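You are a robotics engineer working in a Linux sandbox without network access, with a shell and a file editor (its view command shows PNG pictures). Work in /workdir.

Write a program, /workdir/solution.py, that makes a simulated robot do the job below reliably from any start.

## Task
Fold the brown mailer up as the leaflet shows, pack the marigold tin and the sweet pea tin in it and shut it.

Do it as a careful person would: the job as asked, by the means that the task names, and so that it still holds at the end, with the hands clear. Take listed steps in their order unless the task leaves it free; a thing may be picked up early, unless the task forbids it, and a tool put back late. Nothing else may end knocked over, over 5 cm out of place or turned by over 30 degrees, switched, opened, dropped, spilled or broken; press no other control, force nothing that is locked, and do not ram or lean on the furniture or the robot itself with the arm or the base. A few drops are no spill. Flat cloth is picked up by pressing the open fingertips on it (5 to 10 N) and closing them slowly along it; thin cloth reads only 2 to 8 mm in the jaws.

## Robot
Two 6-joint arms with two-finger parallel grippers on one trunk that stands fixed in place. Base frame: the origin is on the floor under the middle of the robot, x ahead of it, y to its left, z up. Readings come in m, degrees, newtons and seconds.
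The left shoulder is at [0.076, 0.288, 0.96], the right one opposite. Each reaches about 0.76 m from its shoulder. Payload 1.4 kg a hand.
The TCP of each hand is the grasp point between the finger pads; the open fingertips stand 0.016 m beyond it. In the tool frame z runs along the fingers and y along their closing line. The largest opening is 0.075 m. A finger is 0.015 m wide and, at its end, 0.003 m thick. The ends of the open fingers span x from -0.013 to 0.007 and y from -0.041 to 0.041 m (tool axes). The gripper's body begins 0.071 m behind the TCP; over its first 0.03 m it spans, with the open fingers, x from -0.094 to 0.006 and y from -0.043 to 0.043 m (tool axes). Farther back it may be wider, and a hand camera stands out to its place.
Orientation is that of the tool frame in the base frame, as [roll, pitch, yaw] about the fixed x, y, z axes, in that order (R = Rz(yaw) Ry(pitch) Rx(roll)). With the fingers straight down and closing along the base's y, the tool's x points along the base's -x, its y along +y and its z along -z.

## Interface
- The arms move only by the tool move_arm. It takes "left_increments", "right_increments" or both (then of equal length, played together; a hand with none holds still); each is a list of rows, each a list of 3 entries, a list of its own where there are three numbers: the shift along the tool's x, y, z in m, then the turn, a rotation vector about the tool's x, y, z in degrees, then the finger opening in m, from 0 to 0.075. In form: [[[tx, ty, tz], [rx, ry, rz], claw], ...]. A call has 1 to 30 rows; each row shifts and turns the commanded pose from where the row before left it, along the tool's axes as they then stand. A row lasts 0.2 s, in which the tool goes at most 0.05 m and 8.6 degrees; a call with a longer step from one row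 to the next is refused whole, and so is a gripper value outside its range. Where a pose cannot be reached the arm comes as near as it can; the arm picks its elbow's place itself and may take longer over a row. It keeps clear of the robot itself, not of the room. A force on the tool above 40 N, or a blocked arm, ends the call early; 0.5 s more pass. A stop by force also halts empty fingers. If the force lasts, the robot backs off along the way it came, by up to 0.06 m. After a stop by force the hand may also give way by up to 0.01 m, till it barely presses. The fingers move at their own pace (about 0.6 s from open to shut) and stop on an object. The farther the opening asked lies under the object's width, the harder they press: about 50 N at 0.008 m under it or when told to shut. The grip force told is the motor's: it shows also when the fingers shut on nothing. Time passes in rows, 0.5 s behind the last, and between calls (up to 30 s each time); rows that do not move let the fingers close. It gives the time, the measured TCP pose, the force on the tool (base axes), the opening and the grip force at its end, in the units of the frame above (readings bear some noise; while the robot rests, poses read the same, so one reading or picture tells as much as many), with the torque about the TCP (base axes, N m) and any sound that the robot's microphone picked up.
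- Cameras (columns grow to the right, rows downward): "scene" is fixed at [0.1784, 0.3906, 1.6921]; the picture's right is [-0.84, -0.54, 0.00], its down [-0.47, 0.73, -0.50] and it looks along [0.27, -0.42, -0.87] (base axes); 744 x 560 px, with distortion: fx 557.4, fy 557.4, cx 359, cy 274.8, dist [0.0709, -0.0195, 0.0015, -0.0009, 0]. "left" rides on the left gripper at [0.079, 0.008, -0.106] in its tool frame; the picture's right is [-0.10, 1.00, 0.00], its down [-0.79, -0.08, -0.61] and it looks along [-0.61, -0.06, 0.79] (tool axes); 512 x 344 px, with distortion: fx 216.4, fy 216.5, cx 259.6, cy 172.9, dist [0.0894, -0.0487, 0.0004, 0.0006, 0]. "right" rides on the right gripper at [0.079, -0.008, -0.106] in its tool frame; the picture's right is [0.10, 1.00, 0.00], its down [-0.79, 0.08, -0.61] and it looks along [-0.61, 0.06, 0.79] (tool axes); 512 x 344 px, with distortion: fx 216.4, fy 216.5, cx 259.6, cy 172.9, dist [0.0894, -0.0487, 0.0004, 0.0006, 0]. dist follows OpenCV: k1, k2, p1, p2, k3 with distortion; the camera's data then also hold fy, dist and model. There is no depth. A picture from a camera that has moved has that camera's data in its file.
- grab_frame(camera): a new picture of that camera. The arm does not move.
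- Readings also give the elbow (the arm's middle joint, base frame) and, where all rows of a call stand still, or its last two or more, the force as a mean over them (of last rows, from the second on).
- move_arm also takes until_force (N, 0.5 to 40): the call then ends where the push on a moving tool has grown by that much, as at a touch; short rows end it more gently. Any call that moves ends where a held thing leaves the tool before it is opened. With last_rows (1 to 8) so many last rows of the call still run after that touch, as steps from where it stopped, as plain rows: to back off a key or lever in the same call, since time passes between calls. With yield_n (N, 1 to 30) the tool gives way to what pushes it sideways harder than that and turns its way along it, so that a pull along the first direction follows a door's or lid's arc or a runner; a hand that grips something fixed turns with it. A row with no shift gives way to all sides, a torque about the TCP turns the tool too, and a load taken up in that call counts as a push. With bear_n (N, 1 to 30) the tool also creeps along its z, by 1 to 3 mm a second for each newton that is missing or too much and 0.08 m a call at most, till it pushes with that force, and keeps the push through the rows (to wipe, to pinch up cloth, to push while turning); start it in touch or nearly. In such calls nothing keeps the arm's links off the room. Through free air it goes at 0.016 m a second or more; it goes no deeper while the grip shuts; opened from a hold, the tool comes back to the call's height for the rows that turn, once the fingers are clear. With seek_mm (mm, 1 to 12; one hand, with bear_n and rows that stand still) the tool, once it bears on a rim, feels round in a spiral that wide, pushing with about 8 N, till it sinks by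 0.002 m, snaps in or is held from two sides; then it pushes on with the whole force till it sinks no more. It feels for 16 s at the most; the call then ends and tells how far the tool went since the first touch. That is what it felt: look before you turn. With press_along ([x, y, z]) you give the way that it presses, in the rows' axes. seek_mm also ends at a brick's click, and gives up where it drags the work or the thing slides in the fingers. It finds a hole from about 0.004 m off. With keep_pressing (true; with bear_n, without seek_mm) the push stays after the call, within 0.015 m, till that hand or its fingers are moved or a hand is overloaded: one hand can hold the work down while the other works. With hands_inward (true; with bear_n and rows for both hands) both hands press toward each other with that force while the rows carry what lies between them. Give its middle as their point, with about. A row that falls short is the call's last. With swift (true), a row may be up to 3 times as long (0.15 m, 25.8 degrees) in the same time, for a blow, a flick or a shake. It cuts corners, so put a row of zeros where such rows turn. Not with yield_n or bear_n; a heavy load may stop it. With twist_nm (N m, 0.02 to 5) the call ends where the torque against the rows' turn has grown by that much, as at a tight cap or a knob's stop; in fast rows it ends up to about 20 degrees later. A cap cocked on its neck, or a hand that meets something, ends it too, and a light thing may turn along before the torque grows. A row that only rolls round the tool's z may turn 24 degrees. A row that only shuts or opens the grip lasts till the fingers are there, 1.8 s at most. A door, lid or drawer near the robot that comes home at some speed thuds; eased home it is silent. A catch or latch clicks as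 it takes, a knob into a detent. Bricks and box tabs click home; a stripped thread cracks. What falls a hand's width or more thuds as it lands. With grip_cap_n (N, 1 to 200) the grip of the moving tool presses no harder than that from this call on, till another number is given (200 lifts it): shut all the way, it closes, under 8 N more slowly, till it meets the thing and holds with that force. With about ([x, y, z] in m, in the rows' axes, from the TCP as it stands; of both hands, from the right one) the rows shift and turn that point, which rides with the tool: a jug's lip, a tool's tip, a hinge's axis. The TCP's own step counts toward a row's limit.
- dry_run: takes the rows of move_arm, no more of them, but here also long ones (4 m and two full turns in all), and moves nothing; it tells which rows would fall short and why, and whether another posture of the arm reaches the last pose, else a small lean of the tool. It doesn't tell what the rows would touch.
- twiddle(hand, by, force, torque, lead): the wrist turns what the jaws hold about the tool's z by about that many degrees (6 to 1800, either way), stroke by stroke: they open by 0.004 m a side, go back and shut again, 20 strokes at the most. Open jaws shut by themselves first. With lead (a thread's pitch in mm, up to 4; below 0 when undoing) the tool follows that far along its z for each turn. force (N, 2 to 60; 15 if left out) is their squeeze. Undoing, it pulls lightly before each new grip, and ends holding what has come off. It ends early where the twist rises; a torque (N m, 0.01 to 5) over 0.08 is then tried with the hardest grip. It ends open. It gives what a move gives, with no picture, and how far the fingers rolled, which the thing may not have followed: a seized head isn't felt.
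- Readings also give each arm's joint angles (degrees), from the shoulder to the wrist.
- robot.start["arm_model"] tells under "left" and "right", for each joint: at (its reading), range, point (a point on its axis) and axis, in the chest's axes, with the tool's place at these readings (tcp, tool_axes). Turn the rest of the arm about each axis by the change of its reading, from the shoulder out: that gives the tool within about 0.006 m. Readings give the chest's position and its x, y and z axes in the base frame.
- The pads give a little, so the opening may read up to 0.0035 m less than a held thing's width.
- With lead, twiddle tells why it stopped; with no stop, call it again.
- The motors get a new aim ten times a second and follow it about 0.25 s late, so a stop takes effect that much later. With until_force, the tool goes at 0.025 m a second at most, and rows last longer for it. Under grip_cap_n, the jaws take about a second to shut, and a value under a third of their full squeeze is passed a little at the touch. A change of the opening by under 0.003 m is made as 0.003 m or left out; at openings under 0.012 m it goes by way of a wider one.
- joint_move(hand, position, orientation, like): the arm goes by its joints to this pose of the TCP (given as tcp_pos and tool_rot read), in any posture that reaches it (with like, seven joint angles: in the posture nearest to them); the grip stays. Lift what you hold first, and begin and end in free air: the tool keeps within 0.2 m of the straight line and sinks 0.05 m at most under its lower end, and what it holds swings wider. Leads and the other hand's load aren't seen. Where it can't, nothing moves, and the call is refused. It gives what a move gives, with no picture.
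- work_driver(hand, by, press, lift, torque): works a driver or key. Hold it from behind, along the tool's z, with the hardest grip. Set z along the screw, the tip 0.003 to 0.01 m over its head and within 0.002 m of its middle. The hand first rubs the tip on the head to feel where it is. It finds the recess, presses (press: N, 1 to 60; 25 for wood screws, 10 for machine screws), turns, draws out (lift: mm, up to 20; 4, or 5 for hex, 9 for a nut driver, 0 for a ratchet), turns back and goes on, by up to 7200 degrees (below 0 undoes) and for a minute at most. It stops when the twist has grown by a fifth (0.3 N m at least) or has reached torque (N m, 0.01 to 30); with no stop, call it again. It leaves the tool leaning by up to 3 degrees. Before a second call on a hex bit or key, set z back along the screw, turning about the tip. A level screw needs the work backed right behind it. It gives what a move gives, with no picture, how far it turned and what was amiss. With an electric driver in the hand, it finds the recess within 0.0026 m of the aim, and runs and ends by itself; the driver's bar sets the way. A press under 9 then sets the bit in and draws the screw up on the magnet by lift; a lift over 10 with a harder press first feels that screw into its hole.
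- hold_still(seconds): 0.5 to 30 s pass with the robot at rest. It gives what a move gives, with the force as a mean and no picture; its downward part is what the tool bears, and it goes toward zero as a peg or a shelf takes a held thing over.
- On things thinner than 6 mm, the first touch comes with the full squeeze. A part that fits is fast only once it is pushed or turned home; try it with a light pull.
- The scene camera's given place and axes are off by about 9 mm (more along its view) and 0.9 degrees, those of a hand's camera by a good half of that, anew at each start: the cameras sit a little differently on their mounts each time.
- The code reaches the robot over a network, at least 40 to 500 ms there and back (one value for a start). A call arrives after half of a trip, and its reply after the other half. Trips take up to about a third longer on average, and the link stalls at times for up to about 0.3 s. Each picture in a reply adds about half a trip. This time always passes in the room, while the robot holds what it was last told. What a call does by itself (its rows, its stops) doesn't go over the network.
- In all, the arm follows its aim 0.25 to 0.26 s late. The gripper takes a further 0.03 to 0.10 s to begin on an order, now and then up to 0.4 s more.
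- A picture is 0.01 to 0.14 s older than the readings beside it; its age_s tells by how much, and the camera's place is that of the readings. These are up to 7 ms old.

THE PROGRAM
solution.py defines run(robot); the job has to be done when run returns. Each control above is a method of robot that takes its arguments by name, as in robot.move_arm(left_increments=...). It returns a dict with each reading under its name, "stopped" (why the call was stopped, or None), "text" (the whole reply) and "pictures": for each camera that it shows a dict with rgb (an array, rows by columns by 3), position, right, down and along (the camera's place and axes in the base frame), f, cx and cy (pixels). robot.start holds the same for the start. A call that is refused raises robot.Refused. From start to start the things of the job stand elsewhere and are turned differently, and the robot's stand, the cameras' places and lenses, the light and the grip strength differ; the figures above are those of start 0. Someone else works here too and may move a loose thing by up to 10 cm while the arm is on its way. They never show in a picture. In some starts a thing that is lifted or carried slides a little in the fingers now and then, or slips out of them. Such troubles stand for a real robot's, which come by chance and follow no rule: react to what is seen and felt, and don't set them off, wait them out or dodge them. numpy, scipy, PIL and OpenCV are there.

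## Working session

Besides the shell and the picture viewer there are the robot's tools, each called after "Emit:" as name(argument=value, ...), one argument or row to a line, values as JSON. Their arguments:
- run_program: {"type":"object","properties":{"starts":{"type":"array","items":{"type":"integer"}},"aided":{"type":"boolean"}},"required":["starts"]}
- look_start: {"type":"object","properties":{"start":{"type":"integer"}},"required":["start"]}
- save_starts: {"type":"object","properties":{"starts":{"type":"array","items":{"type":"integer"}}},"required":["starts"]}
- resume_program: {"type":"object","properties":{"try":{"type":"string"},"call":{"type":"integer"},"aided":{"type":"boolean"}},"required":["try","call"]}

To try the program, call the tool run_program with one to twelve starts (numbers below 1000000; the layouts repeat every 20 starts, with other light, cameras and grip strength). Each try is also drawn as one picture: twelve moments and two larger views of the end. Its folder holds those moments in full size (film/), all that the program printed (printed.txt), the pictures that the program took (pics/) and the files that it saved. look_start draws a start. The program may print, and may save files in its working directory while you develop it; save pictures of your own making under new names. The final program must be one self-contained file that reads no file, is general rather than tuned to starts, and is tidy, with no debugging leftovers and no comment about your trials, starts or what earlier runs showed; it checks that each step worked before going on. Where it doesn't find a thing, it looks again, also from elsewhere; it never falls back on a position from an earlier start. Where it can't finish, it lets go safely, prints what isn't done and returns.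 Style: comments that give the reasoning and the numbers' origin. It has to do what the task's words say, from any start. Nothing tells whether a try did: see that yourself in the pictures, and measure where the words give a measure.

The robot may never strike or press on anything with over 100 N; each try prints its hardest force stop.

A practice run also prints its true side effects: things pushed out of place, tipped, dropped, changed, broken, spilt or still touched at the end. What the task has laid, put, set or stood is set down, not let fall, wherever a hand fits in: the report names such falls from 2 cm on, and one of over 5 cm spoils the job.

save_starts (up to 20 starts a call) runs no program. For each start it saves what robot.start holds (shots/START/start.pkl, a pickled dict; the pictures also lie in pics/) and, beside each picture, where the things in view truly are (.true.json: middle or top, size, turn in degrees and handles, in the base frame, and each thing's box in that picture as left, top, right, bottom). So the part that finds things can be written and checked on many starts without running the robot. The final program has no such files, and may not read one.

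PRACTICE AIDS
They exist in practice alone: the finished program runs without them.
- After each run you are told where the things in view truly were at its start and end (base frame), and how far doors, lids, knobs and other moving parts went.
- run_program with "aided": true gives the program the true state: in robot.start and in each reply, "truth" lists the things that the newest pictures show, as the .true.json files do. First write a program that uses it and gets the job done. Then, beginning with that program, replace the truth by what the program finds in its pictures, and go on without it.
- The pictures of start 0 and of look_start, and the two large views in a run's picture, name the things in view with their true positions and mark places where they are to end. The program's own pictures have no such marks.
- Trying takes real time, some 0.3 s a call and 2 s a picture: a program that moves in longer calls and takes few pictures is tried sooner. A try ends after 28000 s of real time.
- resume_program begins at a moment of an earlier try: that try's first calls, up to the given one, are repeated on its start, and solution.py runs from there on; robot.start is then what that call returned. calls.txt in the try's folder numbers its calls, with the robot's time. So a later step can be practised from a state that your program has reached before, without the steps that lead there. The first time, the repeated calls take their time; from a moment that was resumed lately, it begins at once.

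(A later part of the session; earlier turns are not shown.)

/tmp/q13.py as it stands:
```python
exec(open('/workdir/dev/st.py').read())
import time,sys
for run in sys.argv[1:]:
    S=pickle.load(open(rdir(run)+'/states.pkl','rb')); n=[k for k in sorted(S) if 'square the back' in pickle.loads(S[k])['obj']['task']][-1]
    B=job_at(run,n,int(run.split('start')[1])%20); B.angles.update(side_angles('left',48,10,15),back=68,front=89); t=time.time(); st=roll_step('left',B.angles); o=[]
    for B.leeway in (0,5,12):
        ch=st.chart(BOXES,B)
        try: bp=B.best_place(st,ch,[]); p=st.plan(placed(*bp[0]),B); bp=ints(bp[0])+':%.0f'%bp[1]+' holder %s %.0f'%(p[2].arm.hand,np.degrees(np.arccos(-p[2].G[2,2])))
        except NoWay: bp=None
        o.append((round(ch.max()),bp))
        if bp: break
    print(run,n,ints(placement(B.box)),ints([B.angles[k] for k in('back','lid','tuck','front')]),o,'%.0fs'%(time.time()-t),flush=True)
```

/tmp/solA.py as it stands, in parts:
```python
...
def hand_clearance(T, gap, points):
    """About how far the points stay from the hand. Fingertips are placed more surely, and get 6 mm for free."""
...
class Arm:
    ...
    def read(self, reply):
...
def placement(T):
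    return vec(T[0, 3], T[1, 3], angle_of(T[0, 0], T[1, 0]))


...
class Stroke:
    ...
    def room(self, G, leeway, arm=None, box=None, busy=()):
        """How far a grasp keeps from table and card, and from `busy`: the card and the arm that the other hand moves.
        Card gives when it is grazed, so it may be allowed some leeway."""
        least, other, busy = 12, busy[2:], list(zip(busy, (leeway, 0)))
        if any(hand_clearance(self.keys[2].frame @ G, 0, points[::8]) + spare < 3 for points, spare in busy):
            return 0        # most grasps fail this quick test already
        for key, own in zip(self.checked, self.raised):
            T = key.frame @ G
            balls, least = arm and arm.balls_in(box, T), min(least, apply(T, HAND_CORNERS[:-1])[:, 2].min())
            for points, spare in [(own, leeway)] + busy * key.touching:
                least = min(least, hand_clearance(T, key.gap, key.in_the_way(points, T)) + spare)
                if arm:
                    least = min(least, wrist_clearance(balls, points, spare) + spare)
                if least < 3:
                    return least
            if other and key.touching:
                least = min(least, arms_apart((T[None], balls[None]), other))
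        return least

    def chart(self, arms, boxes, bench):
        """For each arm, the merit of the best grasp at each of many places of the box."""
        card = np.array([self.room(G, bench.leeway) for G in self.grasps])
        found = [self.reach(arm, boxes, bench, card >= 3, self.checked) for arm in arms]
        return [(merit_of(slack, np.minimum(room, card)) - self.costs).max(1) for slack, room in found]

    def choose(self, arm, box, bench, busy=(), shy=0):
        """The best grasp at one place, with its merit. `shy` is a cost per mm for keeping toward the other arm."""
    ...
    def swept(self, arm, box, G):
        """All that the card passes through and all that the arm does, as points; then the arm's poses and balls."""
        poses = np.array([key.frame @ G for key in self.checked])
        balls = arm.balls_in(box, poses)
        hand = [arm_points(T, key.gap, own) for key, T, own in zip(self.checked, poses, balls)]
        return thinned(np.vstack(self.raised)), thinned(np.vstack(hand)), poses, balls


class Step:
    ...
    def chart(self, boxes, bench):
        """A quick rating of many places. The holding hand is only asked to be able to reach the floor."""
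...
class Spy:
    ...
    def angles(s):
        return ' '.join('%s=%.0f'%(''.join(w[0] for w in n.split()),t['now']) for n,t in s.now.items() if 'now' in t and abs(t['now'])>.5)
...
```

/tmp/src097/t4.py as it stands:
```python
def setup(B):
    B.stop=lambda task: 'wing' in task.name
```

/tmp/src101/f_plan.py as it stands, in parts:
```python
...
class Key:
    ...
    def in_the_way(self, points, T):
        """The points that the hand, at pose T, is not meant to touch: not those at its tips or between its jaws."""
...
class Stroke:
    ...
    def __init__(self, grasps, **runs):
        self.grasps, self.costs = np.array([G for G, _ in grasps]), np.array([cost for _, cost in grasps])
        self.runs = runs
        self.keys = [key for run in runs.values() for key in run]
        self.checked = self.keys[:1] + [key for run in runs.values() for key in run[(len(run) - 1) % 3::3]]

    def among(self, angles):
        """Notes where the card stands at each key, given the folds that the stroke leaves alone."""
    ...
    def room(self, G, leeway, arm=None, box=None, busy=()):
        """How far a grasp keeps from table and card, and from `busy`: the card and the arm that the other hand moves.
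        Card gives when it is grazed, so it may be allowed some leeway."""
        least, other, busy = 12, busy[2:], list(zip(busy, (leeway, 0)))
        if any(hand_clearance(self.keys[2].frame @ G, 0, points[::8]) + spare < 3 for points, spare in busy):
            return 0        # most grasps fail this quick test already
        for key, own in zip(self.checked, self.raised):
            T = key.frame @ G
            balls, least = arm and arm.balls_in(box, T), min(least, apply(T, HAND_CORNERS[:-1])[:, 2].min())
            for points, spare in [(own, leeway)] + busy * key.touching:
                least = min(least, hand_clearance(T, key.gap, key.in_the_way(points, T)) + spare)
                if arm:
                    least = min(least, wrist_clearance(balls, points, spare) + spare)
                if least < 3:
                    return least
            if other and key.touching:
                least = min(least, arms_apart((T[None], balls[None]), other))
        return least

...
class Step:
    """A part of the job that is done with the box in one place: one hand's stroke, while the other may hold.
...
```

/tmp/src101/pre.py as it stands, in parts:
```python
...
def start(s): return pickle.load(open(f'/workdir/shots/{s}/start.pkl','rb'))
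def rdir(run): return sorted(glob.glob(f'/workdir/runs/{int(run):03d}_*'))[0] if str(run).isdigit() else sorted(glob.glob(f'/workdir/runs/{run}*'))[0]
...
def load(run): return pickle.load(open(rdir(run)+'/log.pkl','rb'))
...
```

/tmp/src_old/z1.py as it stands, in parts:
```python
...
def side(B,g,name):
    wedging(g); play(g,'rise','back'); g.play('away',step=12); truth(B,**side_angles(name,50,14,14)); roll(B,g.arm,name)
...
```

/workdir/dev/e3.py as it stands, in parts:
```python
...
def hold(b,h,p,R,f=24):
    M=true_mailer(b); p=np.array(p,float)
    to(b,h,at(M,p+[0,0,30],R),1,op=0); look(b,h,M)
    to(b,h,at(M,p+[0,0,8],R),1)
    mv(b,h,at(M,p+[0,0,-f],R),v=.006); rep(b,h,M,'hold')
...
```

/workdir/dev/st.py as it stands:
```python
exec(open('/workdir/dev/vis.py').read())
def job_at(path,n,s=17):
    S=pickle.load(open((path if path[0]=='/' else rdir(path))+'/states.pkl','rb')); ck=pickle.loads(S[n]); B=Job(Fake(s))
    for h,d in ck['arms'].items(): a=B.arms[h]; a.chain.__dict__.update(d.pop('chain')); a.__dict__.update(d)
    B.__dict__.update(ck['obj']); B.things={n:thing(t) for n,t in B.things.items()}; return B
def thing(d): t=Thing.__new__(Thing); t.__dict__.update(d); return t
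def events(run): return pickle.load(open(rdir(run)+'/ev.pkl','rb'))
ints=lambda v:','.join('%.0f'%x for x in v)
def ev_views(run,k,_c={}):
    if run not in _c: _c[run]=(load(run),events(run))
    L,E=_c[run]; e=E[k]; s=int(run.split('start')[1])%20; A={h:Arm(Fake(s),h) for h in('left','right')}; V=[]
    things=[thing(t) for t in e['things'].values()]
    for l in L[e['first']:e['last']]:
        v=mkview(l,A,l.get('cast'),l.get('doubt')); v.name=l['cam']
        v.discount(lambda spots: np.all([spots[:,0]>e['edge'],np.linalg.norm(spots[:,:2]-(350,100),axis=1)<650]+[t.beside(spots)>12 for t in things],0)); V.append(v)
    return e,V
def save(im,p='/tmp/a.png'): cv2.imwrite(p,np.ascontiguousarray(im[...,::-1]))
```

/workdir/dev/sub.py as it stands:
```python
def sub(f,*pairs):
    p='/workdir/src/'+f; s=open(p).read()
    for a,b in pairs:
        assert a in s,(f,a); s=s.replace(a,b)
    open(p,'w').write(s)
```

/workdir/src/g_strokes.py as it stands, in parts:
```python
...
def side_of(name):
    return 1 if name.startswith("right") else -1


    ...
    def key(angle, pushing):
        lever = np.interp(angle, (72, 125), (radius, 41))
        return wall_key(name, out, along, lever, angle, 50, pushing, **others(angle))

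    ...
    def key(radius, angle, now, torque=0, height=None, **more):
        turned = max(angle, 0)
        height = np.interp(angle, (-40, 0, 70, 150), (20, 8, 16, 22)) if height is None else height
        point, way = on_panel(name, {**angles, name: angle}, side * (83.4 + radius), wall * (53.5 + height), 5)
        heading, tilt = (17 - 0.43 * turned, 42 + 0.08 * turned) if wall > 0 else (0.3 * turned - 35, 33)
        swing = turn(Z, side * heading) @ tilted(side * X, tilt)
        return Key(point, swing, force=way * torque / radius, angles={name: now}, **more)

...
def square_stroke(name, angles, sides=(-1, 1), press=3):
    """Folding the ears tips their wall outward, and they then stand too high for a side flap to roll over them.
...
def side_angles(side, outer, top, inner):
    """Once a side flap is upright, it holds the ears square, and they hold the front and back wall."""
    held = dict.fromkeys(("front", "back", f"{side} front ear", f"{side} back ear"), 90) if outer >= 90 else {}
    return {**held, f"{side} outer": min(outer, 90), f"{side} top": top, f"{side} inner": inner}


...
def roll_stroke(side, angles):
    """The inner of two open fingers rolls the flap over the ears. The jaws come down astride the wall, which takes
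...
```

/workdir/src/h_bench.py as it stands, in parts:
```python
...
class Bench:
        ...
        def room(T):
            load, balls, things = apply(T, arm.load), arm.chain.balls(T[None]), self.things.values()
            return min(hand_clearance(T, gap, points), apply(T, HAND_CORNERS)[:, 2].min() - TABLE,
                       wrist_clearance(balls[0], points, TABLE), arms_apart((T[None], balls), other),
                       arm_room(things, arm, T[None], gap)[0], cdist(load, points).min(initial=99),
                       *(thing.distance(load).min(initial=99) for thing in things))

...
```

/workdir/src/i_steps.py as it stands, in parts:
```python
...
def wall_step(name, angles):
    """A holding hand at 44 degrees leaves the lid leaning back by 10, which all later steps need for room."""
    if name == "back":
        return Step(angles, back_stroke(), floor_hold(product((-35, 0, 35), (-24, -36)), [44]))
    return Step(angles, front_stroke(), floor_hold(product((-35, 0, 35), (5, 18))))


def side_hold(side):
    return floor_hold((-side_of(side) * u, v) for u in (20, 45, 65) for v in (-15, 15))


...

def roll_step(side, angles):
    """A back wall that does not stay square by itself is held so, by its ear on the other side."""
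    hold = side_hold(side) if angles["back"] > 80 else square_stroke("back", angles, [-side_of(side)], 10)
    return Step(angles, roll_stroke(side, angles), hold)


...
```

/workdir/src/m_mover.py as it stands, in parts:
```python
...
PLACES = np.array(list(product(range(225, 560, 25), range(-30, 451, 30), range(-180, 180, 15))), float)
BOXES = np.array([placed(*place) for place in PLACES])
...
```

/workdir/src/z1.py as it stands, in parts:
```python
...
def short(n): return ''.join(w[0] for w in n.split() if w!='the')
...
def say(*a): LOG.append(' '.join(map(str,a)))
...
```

```bash
cd /workdir; cat src/n_job.py; sed -n 1,75p src/h_bench.py; ls runs | tail -15
```

```text
# ---- Folding and packing ----


class Folder(Mover):
    """How each stroke is played."""

    def __init__(self, robot):
        super().__init__(robot)
        self.clicked = set()        # the sides whose tabs have been heard to go home

    @contextmanager
    def listening(self, side, arm):
        """Notes a click, however the moves end; gives a function that tells whether there has been one yet."""
        before = arm.clicks
        try:
            yield lambda: arm.clicks > before
        finally:
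            if arm.clicks > before:
                self.clicked.add(side)

    def prise(self, name, grip):
        """As the jaws close, the inner tip draws the card against the outer one, and then sticks and slips by turns.
        The roll has to begin while it sticks, and before it has got far onto the flap, which it would hold down."""
        grip.play("near", step=20, free=True)
        grip.arm.settle()
        grip.play("land", step=3)
        tilt = 3
        for notches in range(6, -2, -1):
            grip.play([prise_key(name, notches, max(0, (notches - 5) * NOTCH), tilt, press=22)], step=3)
            tilt += np.clip(0.2 * (grip.arm.grip - 7), -0.6, 0.6)       # at about 7 N, both tips bear alike
            if notches <= 1 and grip.arm.grip >= 8:
                break
        grip.play(prise_roll(name, notches), swing=5.5)
        grip.play("away", step=8)

    def wedge(self, grip):
        grip.play("near", step=15, free=True)
        grip.arm.settle()
        grip.play("under", step=3)

    def overfold(self, grip, beyond):
        grip.play("over")
        grip.insist("over", beyond)
        grip.play("back")
        grip.play("away", step=12)

    def raise_wall(self, grip):
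        """The fingertip may catch at the lid's crease, and from there would fold the lid instead.
        It takes up to 8 N toward the wall's foot to get it past, and a sway helps."""
        self.wedge(grip)
        grip.play("rise")
        key = grip.stroke.runs["rise"][-1]
        down = unit(np.cross(key.force, X * key.force[1]))
        for more in (3, 6, 9):
            if grip.lag(key)[2] < -7:
                grip.play([key.varied(u * X, more * down) for u in (12, -12, 0)])
        if grip.lag(key)[2] < -14:
            raise Trouble("the fingertip does not slide down the wall")
        self.overfold(grip, 4)      # under 7 N the arm bends by about that much, which its readings do not show

    def fold_ear(self, grip):
        grip.play("near", step=15, free=True)
        grip.arm.settle()
        self.overfold(grip, 3)

    def square_wall(self, grip):
        grip.take_hold()
        grip.let_go()

    def raise_flap(self, grip):
        self.wedge(grip)
        grip.play("rise")
        grip.play("back")
        grip.play("away", step=12)

    def roll_flap(self, side, grip):
        """The squeeze is light, as a harder one would only hold the inner wall against the ears."""
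        grip.play("near", step=15, free=True)
        grip.play("over")
        grip.play("down", step=4)
        with self.listening(side, grip.arm) as clicked:
            grip.play("shut")
            grip.pinch("shut", 4)
            for key in grip.stroke.runs["home"]:
                if not clicked():
                    grip.play([key])
            grip.play(grip.stroke.runs["away"][:1])
            grip.let_go()

    def press_home(self, side, grip):
        grip.play("near", step=15, free=True)
        grip.arm.settle()
        with self.listening(side, grip.arm):
            grip.play("press", step=3)
            grip.let_go()

    def fold_wing(self, grip):
        grip.play("near", step=15, free=True)
        grip.arm.settle()
        grip.play("sweep")
        grip.play("shut")
        grip.pinch("shut", 50)
        grip.let_go()

    def bend_tuck(self, grip):
        grip.play("near", step=15, free=True)
        grip.pinch("shut", 15)
        grip.play("bend", step=10, swing=7)
        grip.play("back", step=10, swing=7)
        grip.let_go()

    def packing(self, name, angles):
        """The step that puts a tin down: at one end of the box, or well beside the tin that is already there."""
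        beside = [-np.sign(u) * np.clip(68 - abs(u), 36, 47) for u, _, _ in self.packed.values()]
        return Packing(angles, name, (beside[0] if beside else 72 * TINS.index(name) - 36, -3), self)

    def reach_for(self, name, put):
        """Brings the open hand over a tin, and follows it if the hand's camera shows it elsewhere."""
        step = self.packing(name, self.angles)
        grip = lambda G: Grip(self, put.arm, pick_stroke(self.things[name], self.box, [(G, 0)]), G)
        for _ in range(3):
            G = step.pick(put, self.box, self)[1]
            if G is None:
                raise Trouble(f"the {name} is out of reach")
            grip(G).come()
            before = self.things.pop(name).place[:3, 3]
            now = self.note_tin(name, self.look(put.arm.hand), before[:2], 120)
            if now is None or name in self.packed:
                break
            if np.linalg.norm(now - before) < 12:
                return grip(G)
        raise Trouble(f"the {name} is not where it was")

    def set_down(self, grip):
        grip.play("near", step=10)
        grip.arm.settle()
        grip.play("down", step=3)
        if not self.holds_tin(grip.arm):
            raise Trouble("the tin has slipped out")
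        grip.arm.load = np.zeros((0, 3))
        grip.let_go()

    def holds_tin(self, arm):
        """Jaws that a tin has left take a second to show it."""
        arm.read(self.robot.hold_still(seconds=1))
        return 2 * TIN_RADIUS - 12 < arm.gap < 2 * TIN_RADIUS + 5

    def pack(self, name, put):
        arm, pick = put.arm, self.reach_for(name, put)
        pick.play("near", step=15, free=True)
        arm.settle()
        pick.play("down")
        pick.pinch("down", 25)
        tin = self.things.pop(name)
        if not self.holds_tin(arm):
            pick.let_go()
            raise Trouble(f"the {name} was missed")
        arm.load = apply(inverse(arm.pose()) @ tin.place, ring(TIN_RADIUS, tin.height - TIN_HEIGHT))
        try:
            pick.play([pick.stroke.runs["down"][-1].varied(15 * Z)])
            put.pinching = True
            put.come()
            self.aim_at_box(put)
            self.set_down(put)
        except Trouble:
            if len(arm.load) and self.holds_tin(arm):
                pick.come()
                self.set_down(pick)
            elif len(arm.load):
                arm.load, self.dropped[name] = np.zeros((0, 3)), arm.pose()[:2, 3]
            raise
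        self.packed[name] = put.stroke.keys[0].frame[:3, 3]     # as felt, unless the picture tells otherwise
        self.note_tin(name, self.look(arm.hand), self.box[:2, 3], 120)

    def lower_lid(self, grip):
        grip.play("near", step=15, free=True)
        grip.play("draw")
        grip.play("away")

    def shut_lid(self, grip):
        """The tuck's spring holds the soft arm back, which is made up for before the tuck goes down behind the wall."""
        grip.play("near", step=15, free=True)
        grip.arm.settle()
        grip.play("bend", step=5)
        key, more = grip.stroke.runs["bend"][-1], 0 * BACK
        for allowed in (3, 7, 7):
            lag = grip.lag(key) @ BACK
            if lag > allowed:
                more = more + min(lag - 3, 7) * BACK
                grip.play([key.varied(more)], step=3)
        grip.play([onward.varied(more) for onward in grip.stroke.runs["sink"]], step=5)
        grip.play("press", step=4)
        grip.play("away", step=12)


# ---- Moving the hands among the things ----


class Grip:
    """A stroke as one arm plays it, with the grasp that was chosen."""

    def __init__(self, bench, arm, stroke, G):
        self.bench, self.arm, self.stroke = bench, arm, stroke
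        self.chosen, self.G, self.pinching = G, G @ pose(-arm.extra * Z), False
        self.seen = None        # where the box is for this hand, once its own camera has told

    @property
    def box(self):
        return self.bench.box if self.seen is None else self.seen

    def poses(self, keys):
        return [self.box @ key.frame @ self.G for key in keys]

    def forces(self, keys):
        return [self.box[:3, :3] @ key.force for key in keys]

    def stations(self, run):
        return zip(self.poses(self.stroke.runs[run]), self.forces(self.stroke.runs[run]))

    def come(self):
        first = self.stroke.keys[0]
        self.bench.travel(self.arm, self.poses([first])[0], 0 if self.pinching else first.gap)

    def play(self, run, gap=None, step=7, swing=5, **options):
        """Plays a run, given by its name or as keys."""
        keys = self.stroke.runs[run] if isinstance(run, str) else run
        gap = 0 if self.pinching else [key.gap for key in keys] if gap is None else gap
        self.arm.move(self.poses(keys), gap, self.forces(keys), step=step, swing=swing, **options)

    def pinch(self, run, force):
        """Shuts the jaws where a run ends. With a cap on their force they take about a second over it."""
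        self.pinching = True
        self.play(self.stroke.runs[run][-1:], grip_cap_n=force)
        self.arm.read(self.arm.robot.hold_still(seconds=0.7))

    def take_hold(self):
        self.play("near", step=20, free=True)
        if "shut" in self.stroke.runs:
            self.pinch("shut", 20)
        if "press" in self.stroke.runs:
            self.play("press", step=3)

    def loosen(self):
        self.pinching = False
        self.play(self.stroke.runs["away"][:1], grip_cap_n=200)

    def let_go(self):
        self.loosen()
        self.play("away", step=10)

    def lag(self, key):
        """By how much the fingertips read as falling short of a key."""
        return (key.frame - inverse(self.box) @ self.arm.pose() @ inverse(self.G))[:3, 3]

    def insist(self, run, beyond):
        """Pushes on along the force, until the fingertips read as being so far beyond a run's last key."""
        key, more = self.stroke.runs[run][-1], 0
        for _ in range(4):
            lag = beyond + self.lag(key) @ unit(key.force)
            if lag < 1 or more > 14:
                break
            more = min(more + lag, 15)
            self.play([key.varied(more * unit(key.force))], step=4)


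class Bench:
    """The two arms and what is known of the table; moves the hands about without knocking anything."""

098_start134
098_start137
100_start120
101_start130
101_start131
101_start132
101_start133
101_start135
101_start136
101_start139
101_start140
101_start143
101_start144
101_start148
101_start157
```

```bash
cd /workdir; cat > /tmp/q14.py <<'E'
exec(open('/workdir/dev/st.py').read())
import time,sys
run='101_start135'
S=pickle.load(open(rdir(run)+'/states.pkl','rb')); n=[k for k in sorted(S) if 'square the back' in pickle.loads(S[k])['obj']['task']][-1]
B=job_at(run,n,15); B.angles.update(side_angles('left',48,10,15),back=68,front=89)
print(ints(placement(B.box)),{k:round(v) for k,v in B.angles.items()})
st=roll_step('left',B.angles)
for B.leeway in (0,12):
    ch=st.chart(BOXES,B)
    ks=np.argsort(-ch)[:400:25]
    print('own room',sum(st.hold.room(G,B.leeway)>=3 for G in st.hold.grasps),len(st.hold.grasps))
    for k in ks:
        box=BOXES[k]; o=[]
        for arm in B.arms.values():
            m,G=st.stroke.choose(arm,box,B)
            if G is None: continue
            h0,H0=st.hold.choose(arm.partner,box,B)
            sw=st.stroke.swept(arm,box,G)
            h1,_=st.hold.choose(arm.partner,box,B,sw)
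            h2,_=st.hold.choose(arm.partner,box,B,(sw[0][:1]+1000,)+sw[1:])
            o.append((arm.hand,round(m),round(h0),round(h1),round(h2)))
        print(B.leeway,ints(PLACES[k]),round(ch[k]),o,flush=True)
E
time python3 /tmp/q14.py; grep -n "square the back" runs/101_start135/story.txt | cut -c1-260; grep -n "back wall" runs/101_start135/story.txt | head -3 | cut -c1-400
```

```text
422,126,-74 {'front': 89, 'back': 68, 'lid': -13, 'tuck': 14, 'right back ear': 81, 'right front ear': 84, 'right inner': 8, 'right wing': 0, 'left back ear': 89, 'left front ear': 90, 'left inner': 15, 'left wing': 0, 'left outer': 48, 'left top': 10}
own room 16 198
0 400,30,-120 2 [('left', 1, 8, -99, -1)]
0 450,60,30 0 [('right', 0, -99, -99, -99)]
0 425,30,45 -1 [('right', -1, -99, -99, -99)]
0 425,150,-105 -2 [('left', 1, 4, -99, 1)]
0 500,90,-105 -3 [('left', 1, -1, -99, -1)]
0 350,120,-90 -4 []
0 450,150,-120 -5 [('left', 0, -2, -99, -9)]
0 425,150,60 -8 [('right', -8, -99, -99, -99)]
0 375,240,-90 -12 [('left', 1, -99, -99, -99)]
0 475,180,-45 -26 [('left', 2, -99, -99, -99)]
0 375,270,-105 -53 [('left', 2, -99, -99, -99)]
0 350,300,-90 -76 [('left', -3, -99, -99, -99)]
0 525,420,-45 -97 [('left', 1, -99, -99, -99)]
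0 450,330,-45 -97 [('left', 2, -99, -99, -99)]
0 450,450,-45 -97 [('left', 1, -99, -99, -99)]
0 475,270,-60 -97 [('left', 1, -99, -99, -99)]
own room 22 198
12 375,0,-120 10 [('left', 10, 6, -99, -2)]
12 450,60,30 8 [('left', 5, -99, -99, -99), ('right', 8, -99, -99, -99)]
12 400,120,-120 7 [('left', 10, 9, -99, -99)]
12 375,120,60 7 [('right', 7, 2, -99, 0)]
12 475,90,-60 6 [('left', 10, -99, -99, -99)]
12 400,180,-90 6 [('left', 10, -2, -99, -3)]
12 425,150,-120 5 [('left', 9, 4, -99, -99)]
12 400,210,-90 5 [('left', 10, -99, -99, -99)]
12 375,90,90 4 [('right', 4, 4, -99, 4)]
12 400,180,-135 3 [('left', 8, -99, -99, -99)]
12 450,90,60 1 [('right', 0, -99, -99, -99)]
12 500,90,45 -1 []
12 550,90,-90 -6 [('left', 10, -99, -99, -99)]
12 400,270,30 -9 [('right', -10, 4, -99, -99)]
12 475,180,-105 -19 [('left', 10, -99, -99, -99)]
12 525,150,-120 -41 [('left', 7, -99, -99, -99)]
24:STOP 8 attempts to square the back wall have failed
24:STOP 8 attempts to square the back wall have failed
real	0m21.666s
user	0m22.171s
sys	0m0.450s
```

```bash
cd /workdir; sed -n 1,93p src/a_hand.py | grep -n "def hand_clearance" -A14; grep -n "^def hold_stroke" -A10 src/g_strokes.py;  grep -n "^def wall_carry" -A22 src/g_strokes.py; cut -c1-250 runs/101_start135/story.txt
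```

```text
48:def hand_clearance(T, gap, points):
49-    """About how far the points stay from the hand. Fingertips are placed more surely, and get 6 mm for free."""
50-    local = (points - T[:3, 3]) @ T[:3, :3]
51-    local = local[abs(local[:, 1]) < 80]
52-    blocks = np.maximum(BLOCKS[:, :1] - local, local - BLOCKS[:, 1:]).max(2)
53-    x, y, back = local[:, 0], abs(local[:, 1]) - gap / 2, 16 - local[:, 2]
54-    wide, thick = (np.interp(back, FLARE[0], part) for part in FLARE[1:])
55-    fingers = np.max([-back, back - 87, x - 7, 0.75 * (-x - wide), -y, 0.9 * (y - thick)], 0)
56-    fingers = np.where(fingers > 0, fingers + np.interp(back, (20, 60), (6, 0)), fingers - 3)
57-    return min(blocks.min(initial=37), fingers.min(initial=37))
58-
59-
60-def stride(A, B):
61-    """How far the farthest moving corner of the hand goes from one pose to another."""
62-    return np.linalg.norm(apply(A - B, HAND_CORNERS), axis=1).max()
48:def hold_stroke(spot, shifts, tilts):
49-    """Shut fingertips press the floor on the table, hard enough for some 7 N of friction."""
50-    above = [Key(spot + 75 * Z, touching=False)]
51-    return Stroke(pointings(tilts, shifts), above=above, near=[Key(spot + 10 * Z)],
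52-                  press=[Key(spot), Key(spot + CARD * Z, force=-12 * Z)], away=[Key(spot + 10 * Z)] + above)
53-
54-
55-def wedge_runs(edge, out, depth=5):
56-    """Shut fingers, laid low, slide under an edge that has been prised up."""
57-    key = lambda reach, height, **more: Key(edge + reach * out + (height + 2.4) * Z, tilted(out, WEDGE), **more)
58-    return dict(above=[key(16, 45, touching=False)], near=[key(12, 8), key(7, 0.5)], under=[key(-depth, 0.5)])
371:def wall_carry(way, sides):
372-    """By the front wall, or by a finished side wall. With a way that goes nowhere the jaws just hold the box."""
373-    grasps = leanings(FRONT, range(-50, 51, 10), 0.1, [(u, -54, 0) for u in (-45, -25, 25, 45)])
374-    grasps += leanings(X, range(-50, 51, 10), 0.1, [(u, v, 0) for u in (-83, 83) for v in (-25, 0)]) * sides
375-    return carry_stroke(way, grasps, 27 * Z)
376-
377-
378-def tuck_carry(way, angles):
379-    """By the tuck, while the lid stands up. The empty box is so light that the creases below hardly give."""
380-    T = panel_poses(angles)["tuck"]
381-    grasps = leanings(Y, range(-50, 51, 10), 0.1, [(u, 0, 0) for u in (-30, 0, 30)])
382-    return carry_stroke(way, grasps, apply(T, (0, 232, CARD / 2)), T[:3, :3] @ turn(X, -90))
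383-
384-
385-def drag_stroke(way, spot, press=12, tilts=(0, 12, 24)):
386-    """Shut fingertips press the flat blank at a spot, and draw that along `way`, the blank's poses in its present
387-    frame. The hand does not turn along. The card's friction on the table is some 0.45 of the press."""
388-    key = lambda height, moved=np.eye(4), **more: Key(spot + height * Z, moved[:3, :3].T, moved=moved, **more)
389-    moves = np.diff([apply(T, spot) for T in [np.eye(4), *way]], axis=0)
390-    slide = [key(CARD, T, force=press * (0.45 * move / max(np.linalg.norm(move), 2) - Z))
391-             for T, move in zip(way, moves)]
392-    return Stroke(pointings(tilts), above=[key(60, touching=False)], near=[key(10)],
393-                  press=[key(CARD, force=-press * Z)], slide=slide, away=[key(h, way[-1]) for h in (CARD, 10, 60)])

survey 74 397,106,-119 edge 266 l 879,92,-10 mt 440,-168,0 spt 529,-201,0 b 485,-184,73 scene 4
74 plif ;l 0 ;1 0.95 li=8
98 prif ;l 6 ;3 0.95
125 prif ;to 475,240,150 ;l 12 ;6 0.97 slid53 ;to 475,240,150 ;l 0 ;9 0.98 ;l 0 ;11 0.97 ri=8
187 pff ;l 0 ;13 0.96 f=12
209 ptf ;l 0 ;15 0.96 t=14
233 rbw ;r 10 ;18 0.84* b=38 slid70
278 rbw ;to 400,30,15 ;l 0 ;20 0.84 b=33 slid16 ;to 400,30,15 ;l 0 ;22 0.79 slid17 ;to 400,30,15 ;l 0 ;24 0.77 slid21 ;to 400,30,15 ;l 24 ;aim 25 0.85/105 10 ;27 0.85 slid30 ;to 400,30,15 ;l 0 ;30 0.84 slid15 ;to 400,30,15 ;l 12 ;33 0.78 slid19 ;l 0 
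412 rfw ;to 475,90,-60 ;l 40 ;38 0.89 ;r 10 ;41 0.86 f=89 t=20 rfe=-36 lfe=-36
455 flbei ;l 5 ;44 0.85 b=83 lbe=89
479 flfei ;to 400,150,-105 ;l 0 ;46 0.87 t=14 ;l 0 ;49 0.88 f=83 lfe=91
521 frbei ;r 5 ;aim 51 0.75/217 9 ;52 0.81 b=52 t=1 rbe=62 rw=-10 lw=-10
544 frbei ;r 10 ;55 0.91 b=44 t=13 rbe=81 rw=1 lw=0
567 frfei ;to 400,180,120 ;l 0 ;57 0.88 f=89 ;l 0 ;60 0.88 f=75 rfe=85
603 sbw ;to 375,30,-120 ;l 0 ;62 0.89 f=90 b=50 rw=-4 ;l 36 ;64 0.88 b=69
633 sbw ;l 36 ;66 0.86 rw=1
648 sbw ;to 375,30,-120 ;l 0 ;68 0.83 ;l 40 ;70 0.82
678 sbw ;to 375,90,-105 ;l 0 ;72 0.85 ;l 40 ;74 0.82
712 sbw ;to 425,150,-105 ;l 0 ;76 0.85 ;l 40 ;78 0.86
743 sbw ;to 375,180,-90 ;l 0 ;80 0.89 ;l 40 ;82 0.87
774 sbw ;to 425,120,-75 ;l 0 ;84 0.87 ;l 40 ;86 0.86
805 sbw ;to 375,150,-60 ;l 0 ;88 0.85 ;l 40 ;90 0.88
STOP 8 attempts to square the back wall have failed
```

```bash
cd /workdir; grep -h " bt " runs/101_*/story.txt runs/098_*/story.txt | cut -c1-200; grep -n "^def carry_stroke" -A9 src/g_strokes.py; grep -n "def thinned" -A6 src/*.py | grep -v y_ck | cut -c1-160; grep -n "^GRIDS\|^RIMS" src/c_model.py
```

```text
877 bt ;l 60 ;aim 94 0.50/50 6 ;95 0.78 l=-24 t=50
1213 bt ;r 40 ;132 0.76 l=-20 t=51
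846 bt ;r 40 ;91 0.83 l=-23 t=49
798 bt ;l 40 ;83 0.77 l=-27 t=52
1288 bt ;to 450,60,-60 ;l 20 ;138 0.78 rfe=94 ro=88 ;r 50 ;141 0.77 l=-25 t=51
850 bt ;r 40 ;91 0.82 l=-21 t=50
880 bt ;r 40 ;93 0.80 l=-25 t=50
1089 bt ;r 40 ;125 0.80 l=-23 t=51
1227 bt ;r 40 ;130 0.83 l=-17 t=49
981 bt ;r 40 ;103 0.80 l=-24 t=50
1072 bt ;l 60 ;125 0.76 l=-25 t=51
877 bt ;to 300,120,-30 ;l 10 ;92 0.78 ;l 40 ;95 0.75 l=-25 t=52
772 bt ;l 40 ;81 0.75 l=-27 t=52
1041 bt ;r 40 ;115 0.85 l=-24 t=48
818 bt ;l 40 ;aim 86 0.44/169 4 ;87 0.78 l=-25 t=51
963 bt ;r 40 ;100 0.79 l=-23 t=52
950 bt ;r 40 ;102 0.85 l=-22 t=50
881 bt ;r 30 ;94 0.82 l=-26 t=50
361:def carry_stroke(way, grasps, point, swing=np.eye(3)):
362-    """The jaws take standing card by its faces, and slide the box along `way`, its poses in its present frame."""
363-    def key(height, moved=np.eye(4), gap=CARD, **more):
364-        return Key(point + height * swing[:, 2], swing, gap, moved=moved, **more)
365-
366-    return Stroke(grasps, above=[key(55, gap=40, touching=False)], near=[key(0, gap=40)], shut=[key(0)],
367-                  slide=[key(3, T) for T in way[:-1]] + [key(0, way[-1])],
368-                  away=[key(height, way[-1], gap=30, touching=height == 0) for height in (0, 55)])
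369-
370-
src/c_model.py:106:def thinned(points, pitch=5):
src/c_model.py-107-    return points[np.unique(np.round(points / pitch) @ vec(1, 1e3, 1e6), return_index=True)[1]]
src/c_model.py-108-
src/c_model.py-109-
src/c_model.py-110-FLAT = thinned(card_points({}), 22)
src/c_model.py-111-
src/c_model.py-112-
98:RIMS = {name: along_rim(name, 18) for name in PANELS}
99:GRIDS = {name: all_over(name) for name in PANELS}
```

```bash
cd /workdir/src; python3 - <<'E'
exec(open('/workdir/dev/sub.py').read())
sub('f_plan.py',
("""[(len(run) - 1) % 3::3]]
""","""[(len(run) - 1) % 3::3]]
        self.shared = [key for key in self.keys[2:] if key.touching]       # meanwhile the other hand may be at work
"""),
("""        if any(hand_clearance(self.keys[2].frame @ G, 0, points[::8]) + spare < 3 for points, spare in busy):
""","""        key, T = self.shared[0], self.shared[0].frame @ G
        if any(hand_clearance(T, 0, key.in_the_way(points[::8], T)) + spare < 3 for points, spare in busy):
"""),
("busy * key.touching:","busy * (key in self.shared):"),
("if other and key.touching:","if other and key in self.shared:"))
sub('i_steps.py',
("""def roll_step(side, angles):
    \"\"\"A back wall that does not stay square by itself is held so, by its ear on the other side.\"\"\"
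    hold = side_hold(side) if angles["back"] > 80 else square_stroke("back", angles, [-side_of(side)], 10)
    return Step(angles, roll_stroke(side, angles), hold)
""","""def ear_hold(side, angles):
    \"\"\"A back wall that does not stay square by itself is held so, by its ear on the other side.\"\"\"
    hold = square_stroke("back", angles, [-side_of(side)], 10)
    hold.shared = hold.runs["press"][-1:]
    return hold


def roll_step(side, angles):
    if angles["back"] > 80:
        return Step(angles, roll_stroke(side, angles), side_hold(side))
    return Step({**angles, "back": 90}, roll_stroke(side, angles), ear_hold(side, angles))
"""))
E
cd ..; ./mk.sh z1.py; time python3 /tmp/q13.py 101_start135 101_start148 101_start139
```

```text
101_start135 805 422,126,-74 68,-13,14,89 [(2, '375,60,-105:1 holder right 36')] 2s
101_start148 683 329,90,-121 68,-2,17,89 [(0, '350,60,-120:-1 holder right 48')] 3s
101_start139 754 456,97,-105 68,-0,12,89 [(0, '450,60,-120:0 holder right 52')] 14s
real	0m18.985s
user	0m19.667s
sys	0m0.298s
```

```bash
cd /workdir; cat src/t4.py; sed -n 60,95p src/z1.py | cut -c1-220; grep -c " sbw" runs/101_*/story.txt | tr '\n' ' '; cat mockall.sh; ./mk.sh z1.py; cp solution.py /tmp/solA.py; (./mockall.sh /tmp/solA.py 1 19 >/dev/null 2>&1 &)
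```

```text
def setup(B):
    B.stop=lambda task: "raise the left" in task.name
    def attempt(B,task,later):
        B.task=task.name; R=B.robot; save_state(B); say('%d %s'%(R.n,short(task.name)))
        if B.stop and B.stop(task): raise KeyboardInterrupt
        try: Job.attempt(B,task,later)
        except Trouble as t: say('  !',str(t)[:110],[f.name for f in traceback.extract_tb(t.__traceback__)][2:5]); raise
    def begin(B,grip,holder=None):
        say('  '+grip.arm.hand[0],'%.0f'%np.degrees(np.arccos(-grip.G[2,2]))+'~%d'%B.leeway*bool(B.leeway)); return Job.begin(B,grip,holder)
def save_state(B):
    d={k:v for k,v in B.__dict__.items() if k not in('robot','arms','tasks','charts','stop','ev','survey','worker')}; R=B.robot
    arms={h:{k:v for k,v in a.__dict__.items() if k not in('robot','chain','partner')}|{'chain':a.chain.__dict__} for h,a in B.arms.items()}
    d['things']={n:t.__dict__ for n,t in B.things.items()}; W.states[R.n]=pickle.dumps(dict(n=R.n,arms=arms,obj=d,truth=R.truth))
def thing(d): t=Thing.__new__(Thing); t.__dict__.update(d); return t
from copy import deepcopy
W.states={}
def make(robot):
    if 'CK' in globals():
        R,d=restore(robot); B=Dev.__new__(Dev); B.leeway=0; B.passed=set(); B.dropped={}; B.latest=None; B.worker=R.arms['left']; B.__dict__.update(d); B.robot=R; B.arms=R.arms; B.things={n:thing(t) for n,t in d['things'
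    else: R=Spy(robot); B=Dev(R); R.arms=B.arms; B.task=''; B.last={}
    B.ev=[]; return R,B
def run(robot):
    R,B=make(robot); t=time.process_time(); end='DONE'
    if 'setup' in globals(): setup(B)
    try:
        with redirect_stdout(out:=io.StringIO()):
            try: B.finish()
            except (Trouble,robot.Refused) as e: end='STOP %s'%e
            B.stand_clear()
    except KeyboardInterrupt: end='halted'
    except Exception as e: end='CRASH %r %s'%(e,[(f.name,f.line[:80]) for f in traceback.extract_tb(e.__traceback__)][-3:])
    open('out.txt','w').write(out.getvalue())
    for e in B.ev: e['things']={n:t.__dict__ for n,t in e['things'].items()}
    R.save(); pickle.dump(B.ev,open('ev.pkl','wb')); pickle.dump(W.states,open('states.pkl','wb'))
    open('story.txt','w').write(''.join((' ;'+l[1:] if l[0]==' ' else '\n'+l).rstrip() for l in LOG).replace(';  ',';').replace('; ',';')+'\n'+end+'\n')
    print(end,R.n,'calls, cpu %.0f'%(time.process_time()-t),'again:',{short(k):len(v) for k,v in B.tried.items() if len(v)>1},'help',sum('HELP' in l for l in LOG))
import io
from contextlib import redirect_stdout
runs/101_start130/story.txt:1 runs/101_start131/story.txt:1 runs/101_start132/story.txt:2 runs/101_start133/story.txt:2 runs/101_start135/story.txt:8 runs/101_start136/story.txt:0 runs/101_start139/story.txt:4 runs/101_start140/story.txt:1 runs/101_start143/story.txt:2 runs/101_start144/story.txt:1 runs/101_start148/story.txt:2 runs/101_start157/story.txt:2 #!/bin/bash
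# usage: mockall.sh solfile starts...
S=$1; shift; export OMP_NUM_THREADS=1 OPENBLAS_NUM_THREADS=1 SOL=$S
printf '%s\n' "$@" | xargs -P2 -I{} sh -c 'python3 /workdir/dev/mockbot.py {} 2>&1 | tr "\n" " " | cut -c1-330; echo' > /tmp/mockall.txt 2>&1
```

```bash
cd /workdir; cat > /tmp/q15.py <<'E'
exec(open('/workdir/dev/st.py').read())
import glob
for d in sorted(glob.glob('/workdir/runs/101_*')+glob.glob('/workdir/runs/098_*')):
    S=pickle.load(open(d+'/states.pkl','rb')); o=[]
    for k in sorted(S):
        s=pickle.loads(S[k])['obj']
        if 'square the back' in s['task'] or 'roll the' in s['task']: o.append(short(s['task'])+'%d'%s['angles']['back'])
    print(d[-12:],' '.join(o))
E
python3 /tmp/q15.py; ls runs/101_start133; head -c 600 runs/101_start133/calls.txt
```

```text
098_start120 
098_start121 stbw68 rtlfi86 rtrfi87
098_start122 stbw73 rtlfi90 rtrfi89
098_start123 
098_start124 
098_start125 stbw70 rtlfi85 rtrfi87
098_start126 stbw67 stbw83 stbw83 stbw83 rtlfi83 rtrfi87
098_start127 stbw74 rtlfi89 rtrfi89
098_start128 stbw72 stbw72 stbw72 stbw72 stbw72 stbw72 stbw72 stbw72
098_start129 stbw72 rtlfi88 rtrfi87
098_start134 stbw66 stbw83 rtlfi85 rtrfi87
098_start137 stbw72 rtlfi87 rtrfi87
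101_start130 stbw72 rtlfi88 rtrfi88
101_start131 stbw68 rtlfi86 rtrfi87
101_start132 stbw70 stbw85 rtlfi86 rtrfi87
101_start133 stbw72 stbw85 rtlfi86 rtrfi87
101_start135 stbw46 stbw69 stbw69 stbw68 stbw68 stbw68 stbw69 stbw68
101_start136 
101_start139 stbw67 stbw84 stbw83 stbw83 rtlfi84 rtrfi87 rtrfi86 rtrfi90 rtrfi90
101_start140 stbw77 rtlfi90 rtrfi90
101_start143 stbw67 stbw83 rtlfi84 rtrfi87
101_start144 stbw73 rtlfi88 rtrfi88
101_start148 stbw68 stbw85 rtlfi88 rtrfi87
101_start157 stbw72 rtlfi87 rtlfi86 stbw85 rtlfi90 rtrfi87
calls.txt
ev.pkl
film
film.png
log.pkl
mov.pkl
out.txt
pics
printed.txt
solution.py
states.pkl
story.txt
1 0.1 s grab_frame
2 4.6 s move_arm
3 5.3 s joint_move
4 9.0 s move_arm
5 9.8 s joint_move
6 14.7 s move_arm
7 14.8 s grab_frame
8 14.8 s grab_frame
9 19.8 s move_arm
10 27.4 s move_arm
11 27.4 s grab_frame
12 34.3 s move_arm
13 38.9 s move_arm
14 38.9 s grab_frame
15 45.8 s move_arm
16 51.8 s move_arm
17 51.9 s grab_frame
18 58.8 s move_arm
19 62.1 s move_arm
20 62.2 s grab_frame
21 67.3 s move_arm
22 67.3 s grab_frame
23 70.8 s move_arm
24 70.9 s grab_frame
25 77.9 s move_arm
26 79.6 s move_arm
27 79.7 s grab_frame
28 83.2 s move_arm
29 83.2 s grab_frame
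30 86.4 s move_arm
31 87.8 s move_arm
```

```bash
cd /workdir; python3 - <<'E'
import json,glob
for d in sorted(glob.glob('runs/101_*')):
    f=sorted(glob.glob(d+'/pics/*scene.json'))[0]; j=json.load(open(f)); print(d[-3:],f[-16:],j.get('position'),int(round(j['position'][0]*1e4))%3,int(round(j['position'][1]*1e4))%3,int(round(j['position'][2]*1e4))%3)
E
cat /tmp/mockall.txt; awk 'length>120{print FILENAME": "FNR}' src/[a-w]_*.py
```

```text
130 s/000_scene.json [0.2427, -0.7866, 1.0735] 0 0 1
131 s/000_scene.json [-0.4004, 1.0904, 1.7487] 1 2 0
132 s/000_scene.json [0.0188, 0.8908, 1.5707] 2 1 2
133 s/000_scene.json [0.2649, 0.5724, 1.5176] 0 0 2
135 s/000_scene.json [0.3639, 0.5878, 1.4801] 0 1 2
136 s/000_scene.json [0.3943, 0.8006, 1.4286] 1 2 0
139 s/000_scene.json [0.2714, -0.6734, 1.5261] 2 1 0
140 s/000_scene.json [0.174, -0.5232, 1.6684] 0 0 1
143 s/000_scene.json [0.3738, -0.696, 1.5346] 0 0 1
144 s/000_scene.json [0.0765, 0.8504, 1.8467] 0 2 2
148 s/000_scene.json [0.2193, 0.9012, 1.6742] 0 0 2
157 s/000_scene.json [0.0452, -0.4995, 1.6928] 2 0 2
```

```bash
cd /workdir; cat > src/t5.py <<'E'
def setup(B):
    if int(round(B.robot.start['pictures']['scene']['position'][0]*1e4))%3==2:
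        say('FORCED'); sq=B.square
        B.square=lambda wall: wall=='back' and B.angles.get('back',0)>55 and len(B.tried['roll the left flap in'])<3 or sq(wall)
E
grep -n "start" src/x_dev.py | cut -c1-200; for i in $(seq 50); do pgrep -f mockbot >/dev/null || break; sleep 8; done; cat /tmp/mockall.txt
```

```text
4:    def __init__(s, robot): s.r=robot; s.start=robot.start; s.Refused=robot.Refused; s.n=0; s.log=[]; s.pics=[]; s.truth={}; s.arms={}; s.note(robot.start); s.tag=''
CRASH IndexError('list index out of range') [('chart', 'ratings = self.stroke.chart(arms, boxes[free], bench)'), ('chart', 'card = np.array([self.room(G, bench.leeway) for G in self.grasps])'), ('room', 'key, T = self.shared[0], self.shared[0].frame @ G')] 99 calls, cpu 19 again: {} help 0  mock 19 sim 247 s, 75 calls, 24 pics, 

CRASH IndexError('list index out of range') [('chart', 'ratings = self.stroke.chart(arms, boxes[free], bench)'), ('chart', 'card = np.array([self.room(G, bench.leeway) for G in self.grasps])'), ('room', 'key, T = self.shared[0], self.shared[0].frame @ G')] 72 calls, cpu 24 again: {} help 0  mock 1 sim 213 s, 48 calls, 24 pics, c
```

```bash
cd /workdir; grep -n "\.keys\b\|\.checked\|\.runs *=" src/[a-w]_*.py | grep -v "^src/f_plan" | cut -c1-200; grep -n "^def lower_stroke" -A16 src/g_strokes.py;  grep -n "^def tin_stroke" -A12 src/g_strokes.py
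```

```text
src/h_bench.py:28:        first = self.stroke.keys[0]
src/i_steps.py:86:            merit = merit_of(*pick.reach(self.arm, bench.box[None], self.without_tin(bench), True, pick.keys)).max()
src/l_watch.py:101:        held = holder.stroke.keys[-1].angles if holder else {}
src/l_watch.py:106:            spot = apply(shape.box, grip.stroke.keys[2].frame[:3, 3])
src/n_job.py:174:        self.packed[name] = put.stroke.keys[0].frame[:3, 3]     # as felt, unless the picture tells otherwise
316:def lower_stroke(angles):
317-    """Folds the lid half down, so that it springs back to about 25 degrees and leaves room for a hand behind it."""
318-    def key(lid, tuck, off=0, **more):
319-        point = on_panel("tuck", dict(back=90, lid=lid, tuck=tuck), 0, 209.8 + 34, FINGER + off)[0]
320-        return Key(point, tilted(FRONT, 0.3 * (lid + tuck) - 14), angles=dict(lid=lid, tuck=tuck), **more)
321-
322-    lid, tuck = angles["lid"], angles["tuck"]
323-    return Stroke(leanings(FRONT, range(-40, 41, 10), 0.1), above=[key(lid, tuck, 40, touching=False)],
324-                  near=[key(lid, tuck, 12, touching=False)],
325-                  draw=[key(*row) for row in blend([(lid, tuck), (58, tuck + 12)], 10)],
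326-                  away=[key(a, tuck, off) for a, off in ((50, 2), (38, 2), (25, 4), (25, 45))])
327-
328-
329-def lid_stroke(angles):
330-    """The front one of two open fingers bends the tuck in while the other keeps the lid from rising. Once the tuck
331-    is inside, the front finger rises over the wall and lets it go, and the finger on top presses the lid home.
332-
284:def tin_stroke(spot, grasps, opening, lift):
285-    """Down to a tin's place and up again, with the fingertips at half its height."""
286-    key = lambda height: Key(spot + (TIN_HEIGHT / 2 + height) * Z, gap=opening, touching=False)
287-    return Stroke(grasps, above=[key(lift)], near=[key(30), key(12)], down=[key(0)], away=[key(0), key(30), key(lift)])
288-
289-
290-def tin_grasp(lean):
291-    """The pads' middles, 6 mm behind the tips, lie on the tin's axis."""
292-    R = jaws(Y, 0, lean)
293-    return grasp(R, 6 * R[:, 2] * [1, 1, 0])
294-
295-
296-def all_round(G, cost=0, pitch=10):
```

```bash
cd /workdir/src; python3 - <<'E'
exec(open('/workdir/dev/sub.py').read())
sub('f_plan.py',
("[key for key in self.keys[2:] if key.touching]       # meanwhile the other hand may be at work","self.keys[2:]     # at these, the other hand may be at work"),
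("            T = key.frame @ G\n","            T, shared = key.frame @ G, key.touching and key in self.shared\n"),
("busy * (key in self.shared):","busy * shared:"),
("if other and key in self.shared:","if other and shared:"))
sub('i_steps.py',("A holding hand at 44 degrees leaves the lid leaning back by 10, which all later steps need for room.","Leaning by 44 degrees, the holding hand keeps the lid from tipping forward with the back wall."))
E
cd ..; ./mk.sh z1.py t5.py; cp solution.py /tmp/solA.py; time ./mockall.sh /tmp/solA.py 1 19; cat /tmp/mockall.txt
```

```text
DONE 573 calls, cpu 190 again: {} help 0  mock 19 sim 1478 s, 545 calls, 28 pics, cpu 194 s 

DONE 620 calls, cpu 298 again: {} help 0  mock 1 sim 1628 s, 592 calls, 28 pics, cpu 302 s 

real	5m2.624s
user	7m53.775s
sys	0m15.220s
```

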